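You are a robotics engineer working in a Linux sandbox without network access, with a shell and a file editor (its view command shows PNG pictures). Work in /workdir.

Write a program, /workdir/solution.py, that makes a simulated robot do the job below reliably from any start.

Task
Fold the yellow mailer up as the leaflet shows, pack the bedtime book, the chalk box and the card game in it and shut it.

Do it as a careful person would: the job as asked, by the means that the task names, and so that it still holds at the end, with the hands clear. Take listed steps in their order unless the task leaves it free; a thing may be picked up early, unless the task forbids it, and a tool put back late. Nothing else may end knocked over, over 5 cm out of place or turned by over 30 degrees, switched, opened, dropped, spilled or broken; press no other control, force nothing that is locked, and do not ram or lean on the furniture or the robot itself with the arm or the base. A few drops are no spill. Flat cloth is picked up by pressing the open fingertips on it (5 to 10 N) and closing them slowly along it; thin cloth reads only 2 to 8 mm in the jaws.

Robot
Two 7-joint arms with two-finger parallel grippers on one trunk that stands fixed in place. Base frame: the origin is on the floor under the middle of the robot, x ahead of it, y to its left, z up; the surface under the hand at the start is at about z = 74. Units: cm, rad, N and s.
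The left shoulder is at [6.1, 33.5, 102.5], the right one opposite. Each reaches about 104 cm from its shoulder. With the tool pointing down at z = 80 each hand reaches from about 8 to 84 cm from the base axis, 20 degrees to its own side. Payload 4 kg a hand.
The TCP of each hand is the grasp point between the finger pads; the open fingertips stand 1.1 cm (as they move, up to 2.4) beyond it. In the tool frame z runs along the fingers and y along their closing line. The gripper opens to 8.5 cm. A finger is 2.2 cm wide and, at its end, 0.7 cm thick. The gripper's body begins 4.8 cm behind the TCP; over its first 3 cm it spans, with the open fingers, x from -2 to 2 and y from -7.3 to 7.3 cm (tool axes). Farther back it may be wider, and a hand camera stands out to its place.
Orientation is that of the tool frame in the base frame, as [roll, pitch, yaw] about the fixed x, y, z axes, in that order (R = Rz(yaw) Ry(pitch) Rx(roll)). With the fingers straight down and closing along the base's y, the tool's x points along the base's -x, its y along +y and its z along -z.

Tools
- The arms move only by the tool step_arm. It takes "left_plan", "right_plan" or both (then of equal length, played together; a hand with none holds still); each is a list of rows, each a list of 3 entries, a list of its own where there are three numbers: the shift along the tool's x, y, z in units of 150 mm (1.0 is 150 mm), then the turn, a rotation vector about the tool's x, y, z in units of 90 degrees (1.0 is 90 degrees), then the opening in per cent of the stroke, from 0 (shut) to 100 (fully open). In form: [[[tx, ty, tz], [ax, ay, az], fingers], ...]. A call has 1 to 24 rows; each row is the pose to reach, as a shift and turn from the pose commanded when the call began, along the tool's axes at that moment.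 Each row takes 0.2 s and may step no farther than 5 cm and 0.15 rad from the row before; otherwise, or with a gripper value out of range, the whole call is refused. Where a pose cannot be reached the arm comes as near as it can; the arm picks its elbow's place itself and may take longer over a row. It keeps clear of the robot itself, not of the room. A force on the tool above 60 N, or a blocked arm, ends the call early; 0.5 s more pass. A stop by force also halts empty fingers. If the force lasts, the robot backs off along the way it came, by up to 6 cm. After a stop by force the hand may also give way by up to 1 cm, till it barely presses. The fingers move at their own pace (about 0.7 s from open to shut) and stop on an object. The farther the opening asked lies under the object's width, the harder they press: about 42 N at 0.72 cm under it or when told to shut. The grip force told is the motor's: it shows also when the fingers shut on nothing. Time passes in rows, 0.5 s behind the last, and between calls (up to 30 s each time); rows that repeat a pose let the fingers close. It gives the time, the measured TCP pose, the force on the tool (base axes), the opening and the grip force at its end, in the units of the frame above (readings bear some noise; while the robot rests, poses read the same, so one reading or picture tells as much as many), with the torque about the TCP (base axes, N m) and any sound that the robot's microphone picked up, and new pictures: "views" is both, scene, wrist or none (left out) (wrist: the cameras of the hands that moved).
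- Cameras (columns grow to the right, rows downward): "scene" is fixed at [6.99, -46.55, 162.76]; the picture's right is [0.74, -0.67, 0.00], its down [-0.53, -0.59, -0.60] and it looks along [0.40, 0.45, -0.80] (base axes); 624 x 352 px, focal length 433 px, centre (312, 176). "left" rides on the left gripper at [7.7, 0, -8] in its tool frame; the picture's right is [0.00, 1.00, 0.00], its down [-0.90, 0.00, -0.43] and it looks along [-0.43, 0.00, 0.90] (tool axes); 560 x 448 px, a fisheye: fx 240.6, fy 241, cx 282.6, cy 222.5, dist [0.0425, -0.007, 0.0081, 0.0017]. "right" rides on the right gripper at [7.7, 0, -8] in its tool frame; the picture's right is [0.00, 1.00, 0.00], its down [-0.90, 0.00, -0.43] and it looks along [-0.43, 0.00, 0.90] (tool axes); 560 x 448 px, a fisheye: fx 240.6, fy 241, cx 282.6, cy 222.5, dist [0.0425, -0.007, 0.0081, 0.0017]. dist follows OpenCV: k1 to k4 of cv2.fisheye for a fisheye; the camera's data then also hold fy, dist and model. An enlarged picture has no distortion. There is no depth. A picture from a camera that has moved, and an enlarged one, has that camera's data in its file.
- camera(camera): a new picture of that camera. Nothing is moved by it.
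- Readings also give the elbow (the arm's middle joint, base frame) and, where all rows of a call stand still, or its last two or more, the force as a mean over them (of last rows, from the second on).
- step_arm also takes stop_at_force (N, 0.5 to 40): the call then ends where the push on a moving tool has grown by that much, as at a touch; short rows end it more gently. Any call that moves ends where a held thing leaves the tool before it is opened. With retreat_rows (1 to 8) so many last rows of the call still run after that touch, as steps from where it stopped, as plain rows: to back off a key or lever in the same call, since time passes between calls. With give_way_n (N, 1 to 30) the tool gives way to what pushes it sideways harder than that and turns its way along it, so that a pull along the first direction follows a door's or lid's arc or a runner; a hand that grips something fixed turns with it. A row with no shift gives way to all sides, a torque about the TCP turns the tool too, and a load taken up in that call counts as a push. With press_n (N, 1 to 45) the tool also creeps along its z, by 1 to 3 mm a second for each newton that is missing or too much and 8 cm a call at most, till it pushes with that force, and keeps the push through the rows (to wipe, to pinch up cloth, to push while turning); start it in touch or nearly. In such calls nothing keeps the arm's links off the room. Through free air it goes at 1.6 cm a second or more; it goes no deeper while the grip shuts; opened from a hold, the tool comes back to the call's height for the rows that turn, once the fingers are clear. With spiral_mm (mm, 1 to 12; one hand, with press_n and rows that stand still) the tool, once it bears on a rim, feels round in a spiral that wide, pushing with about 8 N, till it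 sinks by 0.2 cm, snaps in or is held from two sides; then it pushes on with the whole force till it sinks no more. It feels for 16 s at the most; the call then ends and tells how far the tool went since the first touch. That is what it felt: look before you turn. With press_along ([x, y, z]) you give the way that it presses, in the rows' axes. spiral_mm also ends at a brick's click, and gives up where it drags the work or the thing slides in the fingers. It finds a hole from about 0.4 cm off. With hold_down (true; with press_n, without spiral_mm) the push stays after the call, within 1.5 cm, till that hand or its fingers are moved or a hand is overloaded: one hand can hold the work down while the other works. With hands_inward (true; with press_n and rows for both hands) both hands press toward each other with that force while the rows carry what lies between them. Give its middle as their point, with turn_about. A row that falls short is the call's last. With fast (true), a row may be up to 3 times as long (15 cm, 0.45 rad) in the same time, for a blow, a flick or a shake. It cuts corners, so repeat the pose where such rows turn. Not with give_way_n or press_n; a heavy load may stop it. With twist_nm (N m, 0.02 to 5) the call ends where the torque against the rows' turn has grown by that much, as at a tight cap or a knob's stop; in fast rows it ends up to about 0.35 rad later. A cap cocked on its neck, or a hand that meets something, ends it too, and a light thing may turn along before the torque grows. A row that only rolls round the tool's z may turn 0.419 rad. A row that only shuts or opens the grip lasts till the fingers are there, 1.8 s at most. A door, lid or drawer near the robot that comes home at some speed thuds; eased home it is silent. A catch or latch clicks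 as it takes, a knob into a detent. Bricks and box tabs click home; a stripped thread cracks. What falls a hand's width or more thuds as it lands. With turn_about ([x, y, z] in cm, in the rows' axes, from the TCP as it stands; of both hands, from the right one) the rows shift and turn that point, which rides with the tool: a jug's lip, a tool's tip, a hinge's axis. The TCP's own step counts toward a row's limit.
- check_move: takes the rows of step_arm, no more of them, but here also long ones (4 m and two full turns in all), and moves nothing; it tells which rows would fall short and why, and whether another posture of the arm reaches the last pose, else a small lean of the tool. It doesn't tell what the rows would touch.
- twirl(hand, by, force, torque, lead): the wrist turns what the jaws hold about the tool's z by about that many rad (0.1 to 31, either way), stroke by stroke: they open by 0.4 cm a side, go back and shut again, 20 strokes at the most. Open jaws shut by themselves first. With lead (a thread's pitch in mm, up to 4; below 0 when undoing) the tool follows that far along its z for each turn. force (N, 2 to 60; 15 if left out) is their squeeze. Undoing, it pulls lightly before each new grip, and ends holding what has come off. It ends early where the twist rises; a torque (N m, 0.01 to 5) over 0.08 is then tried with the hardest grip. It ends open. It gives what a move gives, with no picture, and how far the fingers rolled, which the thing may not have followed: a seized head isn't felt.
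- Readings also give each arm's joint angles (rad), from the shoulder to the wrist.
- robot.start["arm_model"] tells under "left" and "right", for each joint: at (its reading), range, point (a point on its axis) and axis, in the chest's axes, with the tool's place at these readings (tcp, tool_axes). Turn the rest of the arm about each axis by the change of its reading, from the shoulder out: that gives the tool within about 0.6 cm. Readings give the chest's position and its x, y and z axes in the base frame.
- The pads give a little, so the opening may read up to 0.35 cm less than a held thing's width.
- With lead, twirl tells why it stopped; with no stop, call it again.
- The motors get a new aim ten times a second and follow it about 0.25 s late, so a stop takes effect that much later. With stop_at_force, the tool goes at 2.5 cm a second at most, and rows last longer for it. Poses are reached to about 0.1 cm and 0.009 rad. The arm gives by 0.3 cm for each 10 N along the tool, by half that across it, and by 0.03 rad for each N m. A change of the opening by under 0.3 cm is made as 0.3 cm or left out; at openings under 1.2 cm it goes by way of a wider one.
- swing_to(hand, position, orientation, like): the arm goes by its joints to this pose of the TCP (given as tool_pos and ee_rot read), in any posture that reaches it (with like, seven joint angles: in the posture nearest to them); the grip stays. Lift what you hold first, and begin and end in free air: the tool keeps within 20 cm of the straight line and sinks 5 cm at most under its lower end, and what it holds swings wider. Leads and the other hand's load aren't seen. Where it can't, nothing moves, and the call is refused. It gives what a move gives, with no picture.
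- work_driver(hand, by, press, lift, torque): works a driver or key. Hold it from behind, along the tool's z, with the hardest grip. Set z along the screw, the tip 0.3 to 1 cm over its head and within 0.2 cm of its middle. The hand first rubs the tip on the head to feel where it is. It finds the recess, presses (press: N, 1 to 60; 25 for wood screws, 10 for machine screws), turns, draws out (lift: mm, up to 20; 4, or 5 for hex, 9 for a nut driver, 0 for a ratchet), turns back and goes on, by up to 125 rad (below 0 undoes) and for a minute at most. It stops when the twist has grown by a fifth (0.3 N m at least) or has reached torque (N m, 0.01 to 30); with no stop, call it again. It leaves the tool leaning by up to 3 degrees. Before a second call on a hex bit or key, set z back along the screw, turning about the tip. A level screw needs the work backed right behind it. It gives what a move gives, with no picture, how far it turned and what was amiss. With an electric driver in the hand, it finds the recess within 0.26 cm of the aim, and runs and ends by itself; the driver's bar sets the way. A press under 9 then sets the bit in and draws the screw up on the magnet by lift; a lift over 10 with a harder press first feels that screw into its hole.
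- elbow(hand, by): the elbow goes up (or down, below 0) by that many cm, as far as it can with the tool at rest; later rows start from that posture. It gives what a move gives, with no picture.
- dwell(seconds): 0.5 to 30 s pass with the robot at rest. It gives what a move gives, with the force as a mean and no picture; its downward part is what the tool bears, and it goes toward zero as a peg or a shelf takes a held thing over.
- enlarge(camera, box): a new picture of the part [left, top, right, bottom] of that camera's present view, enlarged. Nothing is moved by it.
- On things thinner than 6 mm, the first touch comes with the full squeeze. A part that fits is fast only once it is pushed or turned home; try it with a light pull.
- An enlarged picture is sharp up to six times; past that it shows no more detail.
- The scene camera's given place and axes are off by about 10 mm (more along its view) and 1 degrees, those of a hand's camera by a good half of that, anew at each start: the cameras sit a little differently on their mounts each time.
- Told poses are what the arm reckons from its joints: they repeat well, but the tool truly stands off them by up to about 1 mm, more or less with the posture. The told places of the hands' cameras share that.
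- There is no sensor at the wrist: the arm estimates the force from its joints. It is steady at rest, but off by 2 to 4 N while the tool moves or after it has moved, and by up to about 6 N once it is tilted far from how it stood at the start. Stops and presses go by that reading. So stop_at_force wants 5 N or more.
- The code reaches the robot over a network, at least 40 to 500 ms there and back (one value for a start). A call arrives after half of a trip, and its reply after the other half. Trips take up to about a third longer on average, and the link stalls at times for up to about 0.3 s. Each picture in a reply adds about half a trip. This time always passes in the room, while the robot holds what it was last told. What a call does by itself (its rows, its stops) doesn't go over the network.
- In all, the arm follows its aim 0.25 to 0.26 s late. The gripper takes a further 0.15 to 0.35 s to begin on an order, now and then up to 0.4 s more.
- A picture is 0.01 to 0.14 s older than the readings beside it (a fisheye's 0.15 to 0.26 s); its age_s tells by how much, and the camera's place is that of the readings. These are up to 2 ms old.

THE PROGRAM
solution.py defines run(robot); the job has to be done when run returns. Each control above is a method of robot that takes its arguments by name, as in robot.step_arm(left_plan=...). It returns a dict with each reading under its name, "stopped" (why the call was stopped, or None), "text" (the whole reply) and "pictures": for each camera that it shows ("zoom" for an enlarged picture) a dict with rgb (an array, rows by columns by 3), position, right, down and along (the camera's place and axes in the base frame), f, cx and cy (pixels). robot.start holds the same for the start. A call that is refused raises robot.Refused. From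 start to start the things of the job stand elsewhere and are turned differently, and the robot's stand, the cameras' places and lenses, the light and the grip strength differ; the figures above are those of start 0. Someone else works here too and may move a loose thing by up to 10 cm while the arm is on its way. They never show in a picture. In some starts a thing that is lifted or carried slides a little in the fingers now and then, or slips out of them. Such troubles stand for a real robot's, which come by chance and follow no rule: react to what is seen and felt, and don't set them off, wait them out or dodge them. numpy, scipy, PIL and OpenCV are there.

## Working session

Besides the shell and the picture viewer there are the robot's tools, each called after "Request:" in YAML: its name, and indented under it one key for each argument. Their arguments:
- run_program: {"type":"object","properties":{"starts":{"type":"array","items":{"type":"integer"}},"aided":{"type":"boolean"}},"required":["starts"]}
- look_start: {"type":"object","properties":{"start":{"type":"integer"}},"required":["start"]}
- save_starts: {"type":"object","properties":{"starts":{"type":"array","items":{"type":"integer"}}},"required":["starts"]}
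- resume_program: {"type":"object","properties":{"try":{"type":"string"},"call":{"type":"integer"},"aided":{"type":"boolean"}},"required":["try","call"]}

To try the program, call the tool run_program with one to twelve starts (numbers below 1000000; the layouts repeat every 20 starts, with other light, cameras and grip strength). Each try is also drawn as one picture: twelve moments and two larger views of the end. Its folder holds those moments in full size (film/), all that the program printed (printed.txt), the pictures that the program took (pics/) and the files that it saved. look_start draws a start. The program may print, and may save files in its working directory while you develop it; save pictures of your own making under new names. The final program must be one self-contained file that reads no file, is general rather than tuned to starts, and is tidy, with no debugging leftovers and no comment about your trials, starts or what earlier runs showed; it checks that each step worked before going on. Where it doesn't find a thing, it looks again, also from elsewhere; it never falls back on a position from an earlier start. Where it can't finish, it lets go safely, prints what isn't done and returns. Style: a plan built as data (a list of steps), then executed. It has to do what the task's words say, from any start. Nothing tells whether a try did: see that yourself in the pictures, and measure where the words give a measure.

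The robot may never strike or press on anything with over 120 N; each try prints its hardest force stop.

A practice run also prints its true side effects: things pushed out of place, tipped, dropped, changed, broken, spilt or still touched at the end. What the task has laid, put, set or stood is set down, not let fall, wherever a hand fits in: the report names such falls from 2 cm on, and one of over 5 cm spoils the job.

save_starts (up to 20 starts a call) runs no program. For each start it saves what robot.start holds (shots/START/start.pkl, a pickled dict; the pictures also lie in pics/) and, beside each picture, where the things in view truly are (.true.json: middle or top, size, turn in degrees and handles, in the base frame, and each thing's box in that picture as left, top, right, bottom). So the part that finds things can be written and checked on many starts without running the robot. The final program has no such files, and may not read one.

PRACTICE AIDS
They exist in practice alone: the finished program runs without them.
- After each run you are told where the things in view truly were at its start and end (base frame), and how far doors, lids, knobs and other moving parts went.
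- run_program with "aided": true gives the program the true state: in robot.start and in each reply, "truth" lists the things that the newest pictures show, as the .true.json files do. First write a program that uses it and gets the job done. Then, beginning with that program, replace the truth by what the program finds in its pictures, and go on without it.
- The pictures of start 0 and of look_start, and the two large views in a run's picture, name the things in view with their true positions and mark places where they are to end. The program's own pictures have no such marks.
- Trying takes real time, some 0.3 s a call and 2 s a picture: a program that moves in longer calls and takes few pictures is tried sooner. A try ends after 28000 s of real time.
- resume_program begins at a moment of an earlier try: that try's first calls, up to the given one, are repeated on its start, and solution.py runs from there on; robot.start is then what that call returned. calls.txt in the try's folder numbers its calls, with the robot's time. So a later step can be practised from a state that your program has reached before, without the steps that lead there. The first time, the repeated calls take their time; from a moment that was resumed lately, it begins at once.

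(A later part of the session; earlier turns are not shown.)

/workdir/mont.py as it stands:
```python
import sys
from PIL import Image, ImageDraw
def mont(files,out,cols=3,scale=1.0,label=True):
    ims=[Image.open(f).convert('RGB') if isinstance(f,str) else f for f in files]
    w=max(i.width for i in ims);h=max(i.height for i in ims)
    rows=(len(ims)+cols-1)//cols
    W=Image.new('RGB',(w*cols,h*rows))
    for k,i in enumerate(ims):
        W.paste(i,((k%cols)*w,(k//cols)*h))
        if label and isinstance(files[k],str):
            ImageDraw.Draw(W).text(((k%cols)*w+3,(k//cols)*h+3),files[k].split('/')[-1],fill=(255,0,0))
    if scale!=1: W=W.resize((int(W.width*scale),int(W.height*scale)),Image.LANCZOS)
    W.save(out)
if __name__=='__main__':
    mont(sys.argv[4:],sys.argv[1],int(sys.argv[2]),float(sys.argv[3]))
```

Request:
run_program:
  starts: [4,7,12,17]
  aided: true

```text
start 4: the program ran to its end; ended at 25 s after 29 calls; force stops 0; side effects: none; picture: runs/032_start4/film.png
truly, at the start (base frame, cm): yellow mailer middle [50.4, 12.9, 74.1], turned -29.0 degrees; bedtime book middle [52.0, -34.4, 75.3], turned 37.0 degrees; yellow mailer inside top [50.6, 13.3, 74.3], turned -29.0 degrees; chalk box middle [59.0, -29.2, 75.3], turned -53.0 degrees; card game middle [66.1, -23.9, 75.3], turned -53.0 degrees; gift tray middle [59.0, -29.2, 74.5], turned -53.0 degrees; yellow mailer front wall middle [45.8, 4.3, 74.1], turned to 0.0 degrees (shut 90.0, open 0.0); yellow mailer left front ear middle [35.0, 10.3, 74.1], turned to -0.0 degrees (shut 90.0, open 0.0); yellow mailer left outer wall middle [38.6, 19.3, 74.1], turned to -0.0 degrees (shut 90.0, open 0.0); yellow mailer right front ear middle [56.6, -1.4,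 74.1], turned to -0.0 degrees (shut 90.0, open 0.0); yellow mailer right outer wall middle [62.3, 6.5, 74.1], turned to 0.0 degrees (shut 90.0, open 0.0); yellow mailer back wall middle [55.1, 21.5, 74.1], turned to -0.0 degrees (shut 90.0, open 0.0); yellow mailer left wall top middle [35.1, 21.2, 74.1], turned to 0.0 degrees (shut 90.0, open 0.0); yellow mailer left back ear middle [44.3, 27.2, 74.1], turned to 0.0 degrees (shut 90.0, open 0.0); yellow mailer right wall top middle [65.8, 4.6, 74.1], turned to 0.0 degrees (shut 90.0, open 0.0); yellow mailer left inner wall middle [31.6, 23.1, 74.1], turned to -0.0 degrees (shut 90.0, open 0.0)
truly, at the end (base frame, cm): yellow mailer middle [50.4, 12.9, 74.1], turned -29.0 degrees; bedtime book middle [52.0, -34.4, 75.3], turned 37.0 degrees; yellow mailer inside top [50.6, 13.3, 74.3], turned -29.0 degrees; chalk box middle [59.0, -29.2, 75.3], turned -53.0 degrees; card game middle [66.1, -23.9, 75.3], turned -53.0 degrees; gift tray middle [59.0, -29.2, 74.5], turned -53.0 degrees; yellow mailer right front ear middle [56.6, -1.4, 74.1], turned to -0.0 degrees (shut 90.0, open 0.0); yellow mailer right inner wall middle [69.2, 2.7, 74.1], turned to 0.0 degrees (shut 90.0, open 0.0); yellow mailer left lid wing middle [49.7, 35.5, 74.1], turned to 0.0 degrees (shut 90.0, open 0.0); yellow mailer right wall top middle [65.8, 4.6, 74.1], turned to 0.0 degrees (shut 90.0, open 0.0); yellow mailer left back ear middle [44.3, 27.2, 74.1], turned to 0.0 degrees (shut 90.0, open 0.0); yellow mailer lid middle [59.7, 30.0, 74.1], turned to 0.0 degrees (shut 90.0, open 0.0); yellow mailer right outer wall middle [62.3, 6.5, 74.1], turned to 0.0 degrees (shut 90.0, open 0.0); yellow mailer tuck flap middle [64.1, 38.1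, 74.1], turned to -0.0 degrees (shut 90.0, open 0.0); yellow mailer back wall middle [55.1, 21.5, 74.1], turned to -0.0 degrees (shut 90.0, open 0.0); yellow mailer left outer wall middle [38.6, 19.3, 74.1], turned to -0.0 degrees (shut 90.0, open 0.0)
truly, parts that move: yellow mailer front wall turns from 90 (shut) to 0 (open) degrees: 0 at the start, 0 to 0 on the way, 0 at the end; yellow mailer left front ear turns from 90 (shut) to 0 (open) degrees: -0 at the start, -0 to -0 on the way, -0 at the end; yellow mailer left outer wall turns from 90 (shut) to 0 (open) degrees: -0 at the start, -0 to -0 on the way, -0 at the end; yellow mailer right front ear turns from 90 (shut) to 0 (open) degrees: -0 at the start, -0 to -0 on the way, -0 at the end; yellow mailer right outer wall turns from 90 (shut) to 0 (open) degrees: 0 at the start, 0 to 0 on the way, 0 at the end; yellow mailer back wall turns from 90 (shut) to 0 (open) degrees: -0 at the start, -0 to -0 on the way, -0 at the end; yellow mailer left wall top turns from 90 (shut) to 0 (open) degrees: 0 at the start, 0 to 0 on the way, 0 at the end; yellow mailer left back ear turns from 90 (shut) to 0 (open) degrees: 0 at the start, 0 to 0 on the way, 0 at the end

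start 7: the program ran to its end; ended at 37 s after 29 calls; force stops 0; side effects: none; picture: runs/032_start7/film.png
truly, at the start (base frame, cm): yellow mailer middle [52.5, 11.3, 74.1], turned -85.0 degrees; bedtime book middle [60.5, -25.4, 75.3], turned -1.0 degrees; yellow mailer inside top [52.9, 11.3, 74.3], turned -85.0 degrees; chalk box middle [69.3, -25.5, 75.3], turned -91.0 degrees; card game middle [78.1, -25.6, 75.3], turned -91.0 degrees; yellow mailer front wall middle [42.7, 10.4, 74.1], turned to 0.0 degrees (shut 90.0, open 0.0); yellow mailer left front ear middle [41.7, 22.6, 74.1], turned to -0.0 degrees (shut 90.0, open 0.0); yellow mailer left outer wall middle [51.2, 24.7, 74.1], turned to 0.0 degrees (shut 90.0, open 0.0); yellow mailer left wall top middle [50.9, 28.7, 74.1], turned to 0.0 degrees (shut 90.0, open 0.0); yellow mailer right front ear middle [44.0, -1.8, 74.1], turned to -0.0 degrees (shut 90.0, open 0.0); yellow mailer left inner wall middle [50.5, 32.6, 74.1], turned to 0.0 degrees (shut 90.0, open 0.0); yellow mailer back wall middle [62.3, 12.2, 74.1], turned to -0.0 degrees (shut 90.0, open 0.0); yellow mailer left back ear middle [61.0, 24.4, 74.1], turned to 0.0 degrees (shut 90.0, open 0.0); yellow mailer right outer wall middle [53.7, -2.2, 74.1], turned to 0.0 degrees (shut 90.0, open 0.0); gift tray middle [69.3, -25.5, 74.5], turned -91.0 degrees; yellow mailer right inner wall middle [54.4, -10.0, 74.1], turned to 0.0 degrees (shut 90.0, open 0.0)
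truly, at the end (base frame, cm): yellow mailer middle [52.5, 11.3, 74.1], turned -85.0 degrees; bedtime book middle [60.5, -25.4, 75.3], turned -1.0 degrees; yellow mailer inside top [52.9, 11.3, 74.3], turned -85.0 degrees; chalk box middle [69.3, -25.5, 75.3], turned -91.0 degrees; card game middle [78.1, -25.6, 75.3], turned -91.0 degrees; gift tray middle [69.3, -25.5, 74.5], turned -91.0 degrees; yellow mailer left inner wall middle [50.5, 32.6, 74.1], turned to 0.0 degrees (shut 90.0, open 0.0); yellow mailer left wall top middle [50.9, 28.7, 74.1], turned to 0.0 degrees (shut 90.0, open 0.0); yellow mailer right lid wing middle [72.9, 1.7, 74.1], turned to 0.0 degrees (shut 90.0, open 0.0); yellow mailer right inner wall middle [54.4, -10.0, 74.1], turned to 0.0 degrees (shut 90.0, open 0.0); yellow mailer left outer wall middle [51.2, 24.7, 74.1], turned to 0.0 degrees (shut 90.0, open 0.0); yellow mailer right back ear middle [63.2, 0.0, 74.1], turned to 0.0 degrees (shut 90.0, open 0.0); yellow mailer left back ear middle [61.0, 24.4, 74.1], turned to 0.0 degrees (shut 90.0, open 0.0); yellow mailer right wall top middle [54.1, -6.1, 74.1], turned to 0.0 degrees (shut 90.0, open 0.0); yellow mailer left front ear middle [41.7, 22.6, 74.1], turned to -0.0 degrees (shut 90.0, open 0.0); mailer leaflet middle [101.3, -3.0, 87.3], turned -93.0 degrees
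truly, parts that move: yellow mailer front wall turns from 90 (shut) to 0 (open) degrees: 0 at the start, 0 to 0 on the way, 0 at the end; yellow mailer left front ear turns from 90 (shut) to 0 (open) degrees: -0 at the start, -0 to -0 on the way, -0 at the end; yellow mailer left outer wall turns from 90 (shut) to 0 (open) degrees: 0 at the start, 0 to 0 on the way, 0 at the end; yellow mailer left wall top turns from 90 (shut) to 0 (open) degrees: 0 at the start, 0 to 0 on the way, 0 at the end; yellow mailer right front ear turns from 90 (shut) to 0 (open) degrees: -0 at the start, -0 to -0 on the way, -0 at the end; yellow mailer left inner wall turns from 90 (shut) to 0 (open) degrees: 0 at the start, 0 to 0 on the way, 0 at the end; yellow mailer back wall turns from 90 (shut) to 0 (open) degrees: -0 at the start, -0 to -0 on the way, -0 at the end; yellow mailer left back ear turns from 90 (shut) to 0 (open) degrees: 0 at the start, 0 to 0 on the way, 0 at the end

start 12: the program ran to its end; ended at 33 s after 29 calls; force stops 0; side effects: none; picture: runs/032_start12/film.png
truly, at the start (base frame, cm): yellow mailer middle [48.2, 20.2, 74.1], turned -104.0 degrees; bedtime book middle [42.8, -20.3, 75.3], turned 19.0 degrees; yellow mailer inside top [48.6, 20.1, 74.3], turned -104.0 degrees; chalk box middle [51.1, -17.3, 75.3], turned -71.0 degrees; card game middle [59.4, -14.4, 75.3], turned -71.0 degrees; yellow mailer left outer wall middle [51.6, 33.3, 74.1], turned to 0.0 degrees (shut 90.0, open 0.0); yellow mailer left wall top middle [52.6, 37.1, 74.1], turned to 0.0 degrees (shut 90.0, open 0.0); yellow mailer left back ear middle [60.7, 29.7, 74.1], turned to 0.0 degrees (shut 90.0, open 0.0); yellow mailer left inner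 wall middle [53.6, 40.9, 74.1], turned to 0.0 degrees (shut 90.0, open 0.0); gift tray middle [51.1, -17.3, 74.5], turned -71.0 degrees; yellow mailer left front ear middle [41.9, 34.5, 74.1], turned to -0.0 degrees (shut 90.0, open 0.0); yellow mailer back wall middle [57.7, 17.8, 74.1], turned to -0.0 degrees (shut 90.0, open 0.0); yellow mailer left lid wing middle [69.9, 26.4, 74.1], turned to 0.0 degrees (shut 90.0, open 0.0); yellow mailer front wall middle [38.8, 22.7, 74.1], turned to 0.0 degrees (shut 90.0, open 0.0); yellow mailer lid middle [67.1, 15.4, 74.1], turned to -0.0 degrees (shut 90.0, open 0.0); yellow mailer right back ear middle [54.5, 5.9, 74.1], turned to 0.0 degrees (shut 90.0, open 0.0)
truly, at the end (base frame, cm): yellow mailer middle [48.2, 20.2, 74.1], turned -104.0 degrees; bedtime book middle [42.8, -20.3, 75.3], turned 19.0 degrees; yellow mailer inside top [48.6, 20.1, 74.3], turned -104.0 degrees; chalk box middle [51.1, -17.3, 75.3], turned -71.0 degrees; card game middle [59.4, -14.4, 75.3], turned -71.0 degrees; gift tray middle [51.1, -17.3, 74.5], turned -71.0 degrees; yellow mailer right lid wing middle [64.2, 4.3, 74.1], turned to 0.0 degrees (shut 90.0, open 0.0); yellow mailer right back ear middle [54.5, 5.9, 74.1], turned to 0.0 degrees (shut 90.0, open 0.0); yellow mailer right inner wall middle [42.9, -0.5, 74.1], turned to 0.0 degrees (shut 90.0, open 0.0); yellow mailer right wall top middle [43.9, 3.3, 74.1], turned to 0.0 degrees (shut 90.0, open 0.0); yellow mailer right outer wall middle [44.9, 7.1, 74.1], turned to 0.0 degrees (shut 90.0, open 0.0); yellow mailer left inner wall middle [53.6, 40.9, 74.1], turned to 0.0 degrees (shut 90.0, open 0.0); yellow mailer left wall top middle [52.6, 37.1, 74.1], turned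 to 0.0 degrees (shut 90.0, open 0.0); yellow mailer left front ear middle [41.9, 34.5, 74.1], turned to -0.0 degrees (shut 90.0, open 0.0); yellow mailer left outer wall middle [51.6, 33.3, 74.1], turned to 0.0 degrees (shut 90.0, open 0.0); yellow mailer lid middle [67.1, 15.4, 74.1], turned to -0.0 degrees (shut 90.0, open 0.0)
truly, parts that move: yellow mailer left outer wall turns from 90 (shut) to 0 (open) degrees: 0 at the start, 0 to 0 on the way, 0 at the end; yellow mailer left wall top turns from 90 (shut) to 0 (open) degrees: 0 at the start, 0 to 0 on the way, 0 at the end; yellow mailer left back ear turns from 90 (shut) to 0 (open) degrees: 0 at the start, 0 to 0 on the way, 0 at the end; yellow mailer left inner wall turns from 90 (shut) to 0 (open) degrees: 0 at the start, 0 to 0 on the way, 0 at the end; yellow mailer left front ear turns from 90 (shut) to 0 (open) degrees: -0 at the start, -0 to -0 on the way, -0 at the end; yellow mailer back wall turns from 90 (shut) to 0 (open) degrees: -0 at the start, -0 to -0 on the way, -0 at the end; yellow mailer left lid wing turns from 90 (shut) to 0 (open) degrees: 0 at the start, 0 to 0 on the way, 0 at the end; yellow mailer front wall turns from 90 (shut) to 0 (open) degrees: 0 at the start, 0 to 0 on the way, 0 at the end

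start 17: the program ran to its end; ended at 33 s after 29 calls; force stops 0; side effects: none; picture: runs/032_start17/film.png
truly, at the start (base frame, cm): yellow mailer middle [42.2, 24.0, 74.1], turned -28.0 degrees; bedtime book middle [31.2, -19.7, 75.3], turned 12.0 degrees; yellow mailer inside top [42.4, 24.3, 74.3], turned -28.0 degrees; chalk box middle [39.8, -17.9, 75.3], turned -78.0 degrees; card game middle [48.4, -16.1, 75.3], turned -78.0 degrees; gift tray middle [39.8, -17.9, 74.5], turned -78.0 degrees; yellow mailer right outer wall middle [54.1, 17.7, 74.1], turned to 0.0 degrees (shut 90.0, open 0.0); yellow mailer right back ear middle [57.5, 26.8, 74.1], turned to 0.0 degrees (shut 90.0, open 0.0); yellow mailer back wall middle [46.8, 32.7, 74.1], turned to -0.0 degrees (shut 90.0, open 0.0); yellow mailer right wall top middle [57.6, 15.8, 74.1], turned to 0.0 degrees (shut 90.0, open 0.0); yellow mailer right front ear middle [48.5, 9.7, 74.1], turned to -0.0 degrees (shut 90.0, open 0.0); yellow mailer front wall middle [37.6, 15.4, 74.1], turned to 0.0 degrees (shut 90.0, open 0.0); yellow mailer right inner wall middle [61.1, 14.0, 74.1], turned to 0.0 degrees (shut 90.0, open 0.0); yellow mailer right lid wing middle [61.4, 35.8, 74.1], turned to 0.0 degrees (shut 90.0, open 0.0); yellow mailer lid middle [51.3, 41.2, 74.1], turned to 0.0 degrees (shut 90.0, open 0.0); yellow mailer left back ear middle [35.9, 38.3, 74.1], turned to 0.0 degrees (shut 90.0, open 0.0)
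truly, at the end (base frame, cm): yellow mailer middle [42.2, 24.0, 74.1], turned -28.0 degrees; bedtime book middle [31.2, -19.7, 75.3], turned 12.0 degrees; yellow mailer inside top [42.4, 24.3, 74.3], turned -28.0 degrees; chalk box middle [39.8, -17.9, 75.3], turned -78.0 degrees; card game middle [48.4, -16.1, 75.3], turned -78.0 degrees; gift tray middle [39.8, -17.9, 74.5], turned -78.0 degrees; yellow mailer right front ear middle [48.5, 9.7, 74.1], turned to -0.0 degrees (shut 90.0, open 0.0); yellow mailer left lid wing middle [41.2, 46.5, 74.1], turned to 0.0 degrees (shut 90.0, open 0.0); yellow mailer left back ear middle [35.9, 38.3, 74.1], turned to 0.0 degrees (shut 90.0, open 0.0); yellow mailer lid middle [51.3, 41.2, 74.1], turned to 0.0 degrees (shut 90.0, open 0.0); yellow mailer tuck flap middle [55.6, 49.4, 74.1], turned to -0.0 degrees (shut 90.0, open 0.0); yellow mailer back wall middle [46.8, 32.7, 74.1], turned to -0.0 degrees (shut 90.0, open 0.0); yellow mailer right inner wall middle [61.1, 14.0, 74.1], turned to 0.0 degrees (shut 90.0, open 0.0); yellow mailer front wall middle [37.6, 15.4, 74.1], turned to 0.0 degrees (shut 90.0, open 0.0); yellow mailer right wall top middle [57.6, 15.8, 74.1], turned to 0.0 degrees (shut 90.0, open 0.0); yellow mailer left outer wall middle [30.3, 30.3, 74.1], turned to -0.0 degrees (shut 90.0, open 0.0)
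truly, parts that move: yellow mailer right outer wall turns from 90 (shut) to 0 (open) degrees: 0 at the start, 0 to 0 on the way, 0 at the end; yellow mailer right back ear turns from 90 (shut) to 0 (open) degrees: 0 at the start, 0 to 0 on the way, 0 at the end; yellow mailer back wall turns from 90 (shut) to 0 (open) degrees: -0 at the start, -0 to -0 on the way, -0 at the end; yellow mailer right wall top turns from 90 (shut) to 0 (open) degrees: 0 at the start, 0 to 0 on the way, 0 at the end; yellow mailer right front ear turns from 90 (shut) to 0 (open) degrees: -0 at the start, -0 to -0 on the way, -0 at the end; yellow mailer front wall turns from 90 (shut) to 0 (open) degrees: 0 at the start, 0 to 0 on the way, 0 at the end; yellow mailer right inner wall turns from 90 (shut) to 0 (open) degrees: 0 at the start, 0 to 0 on the way, 0 at the end; yellow mailer right lid wing turns from 90 (shut) to 0 (open) degrees: 0 at the start, 0 to 0 on the way, 0 at the end
```

```bash
cd /workdir && ./lg 4 200 | grep -E "runs|\['|^'"; ls runs/032_start4/pics/*.png | wc -l; python3 mont.py pics/a.png 5 0.55 $(ls runs/032_start4/pics/*.png | grep -v scene| tail -15)
```

```text
runs/032_start12/ 07:45:37
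runs/032_start17/ 07:45:37
runs/032_start4/ 07:45:37
runs/032_start7/ 07:45:37
21
```

View /workdir/pics/a.png

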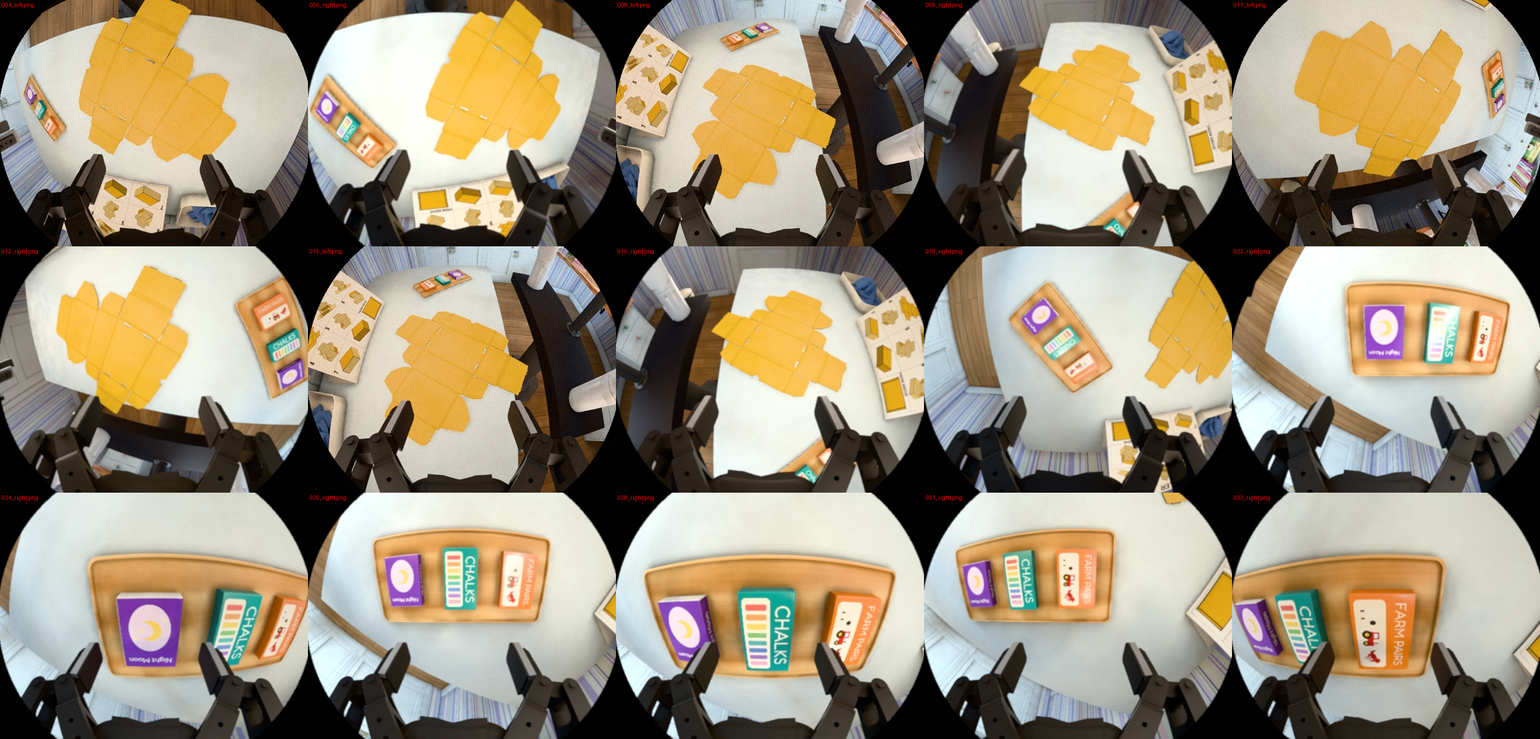

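```bash
cd /workdir && ls && cat src/p1_core.py
```

```text
bak
build.sh
cam.py
e.py
e_fold.py
ed.py
geo.py
lg
lib0.py
loc.py
mock.py
mont.py
pics
rect.py
rect2.py
runs
shots
solution.py
src
start0
t1.py
t2.py
tr.py
"""Fold the yellow mailer as its leaflet shows, pack the three gifts and shut it."""
import re
from collections import namedtuple

import cv2
import numpy as np
from scipy.optimize import least_squares
from scipy.spatial.transform import Rotation

HANDS = {1: "left", -1: "right"}  # a side is +1 (left) or -1 (right)
LEFT, RIGHT = 1, -1
OPEN = 8.5
UP = np.array([0.0, 0.0, 1.0])


class Failed(Exception):
    """A step did not come out as it should."""


# ---------------------------------------------------------------- geometry

def vec(*values):
    return np.array(values, float)


def unit(v):
    return np.asarray(v, float) / np.linalg.norm(v)


def cos(degrees):
    return np.cos(np.radians(degrees))


def sin(degrees):
    return np.sin(np.radians(degrees))


def turn(axis, degrees):
    return cv2.Rodrigues(unit(axis) * np.radians(degrees))[0]


def tool_axes(wrist, camera):
    """Orientation of a hand whose wrist and camera lie in these directions from its fingers."""
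    z = -unit(wrist)
    x = unit(camera - z * (z @ camera))
    return np.column_stack([x, np.cross(z, x), z])


def tip_reach(gap):
    """How far the fingertips stand beyond the TCP: they swing on links as the jaws open."""
    return np.sqrt(5.715 ** 2 - (gap / 2 - 0.55) ** 2) - 3.27


# ---------------------------------------------------------------- arms

Way = namedtuple("Way", "pos rot gap step")  # a TCP pose, the jaws' gap, cm per row to get there


def tip_way(point, rot, gap, step=4.0, finger=None):
    """Put the fingertips' middle at a point, or the pad of the finger that lies toward `finger`."""
    side = 0.0 if finger is None else np.sign(rot[:, 1] @ finger)
    return Way(point - rot @ vec(0, side * gap / 2, tip_reach(gap)), rot, gap, step)


class Arms:
    """Moves the hands through waypoints and keeps their latest readings."""

    def __init__(self, robot):
        self.robot = robot
        self.last = robot.start
        self.aim = {}
        for side in HANDS:
            self.resync(side, min(self.gap(side), OPEN))

    def read(self, side, name):
        return np.array(self.last[f"{HANDS[side]}_{name}"], float)

    def gap(self, side):
        return float(self.read(side, "finger_gap"))

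    def resync(self, side, gap):
        rot = Rotation.from_euler("xyz", self.read(side, "ee_rot")).as_matrix()
        self.aim[side] = Way(self.read(side, "tool_pos"), rot, gap, 4.0)

    def rows(self, side, ways):
        rows, at = [], self.aim[side]
        for way in ways:
            twist = Rotation.from_matrix(at.rot.T @ way.rot).as_rotvec()
            count = max(1, int(np.ceil(np.linalg.norm(way.pos - at.pos) / way.step - 1e-6)),
                        int(np.ceil(np.linalg.norm(twist) / 0.14)))
            for share in np.arange(1, count + 1) / count:
                rows.append(way._replace(pos=at.pos + share * (way.pos - at.pos),
                                         rot=at.rot @ Rotation.from_rotvec(share * twist).as_matrix()))
            at = way
        return rows

    def play(self, plans, options):
        """One call of step_arm with these rows for each side."""
        call = dict(options)
        for side, rows in plans.items():
            at = self.aim[side]
            call[f"{HANDS[side]}_plan"] = [
                [(at.rot.T @ (row.pos - at.pos) / 15).tolist(),
                 (Rotation.from_matrix(at.rot.T @ row.rot).as_rotvec() / (np.pi / 2)).tolist(),
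                 float(np.clip(100 * row.gap / OPEN, 0, 100))] for row in rows]
        self.last = self.robot.step_arm(**call)
        whole = True
        for side, rows in plans.items():
            self.aim[side] = rows[-1]
            if self.last["stopped"] or f"{HANDS[side]} hand out of reach" in self.last["text"]:
                self.resync(side, rows[-1].gap)
                whole = False
        return whole

    def move(self, paths, carrying=False, **options):
        """Play {side: waypoints} together. Returns False if the robot stopped short.

        The robot also stops when a flap that the fingers merely touched leaves them;
        unless something is being carried, the path then goes on from that row."""
        while any(paths.values()):
            paths = {side: self.rows(side, ways) for side, ways in paths.items() if ways}
            done = min(24, max(len(rows) for rows in paths.values()))
            if not self.play({side: (rows + [rows[-1]] * 24)[:done] for side, rows in paths.items()}, options):
                let_go = re.search(r"row (\d+).*left the tool", self.last["stopped"] or "")
                if carrying or not let_go:
                    return False
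                done = int(let_go.group(1)) - 1
            paths = {side: rows[done:] for side, rows in paths.items()}
        return True

    def go(self, side, *ways, **options):
        self.together({side: ways}, **options)

    def together(self, paths, **options):
        if not self.move(paths, **options):
            raise Failed(self.last["stopped"] or "a pose was out of reach")

    def jaws(self, side, gap):
        self.go(side, self.aim[side]._replace(gap=gap))

    def wait(self, seconds):
        self.last = self.robot.dwell(seconds=seconds)

    def shifted(self, side, shift, step=4.0):
        return self.aim[side]._replace(pos=self.aim[side].pos + shift, step=step)
```

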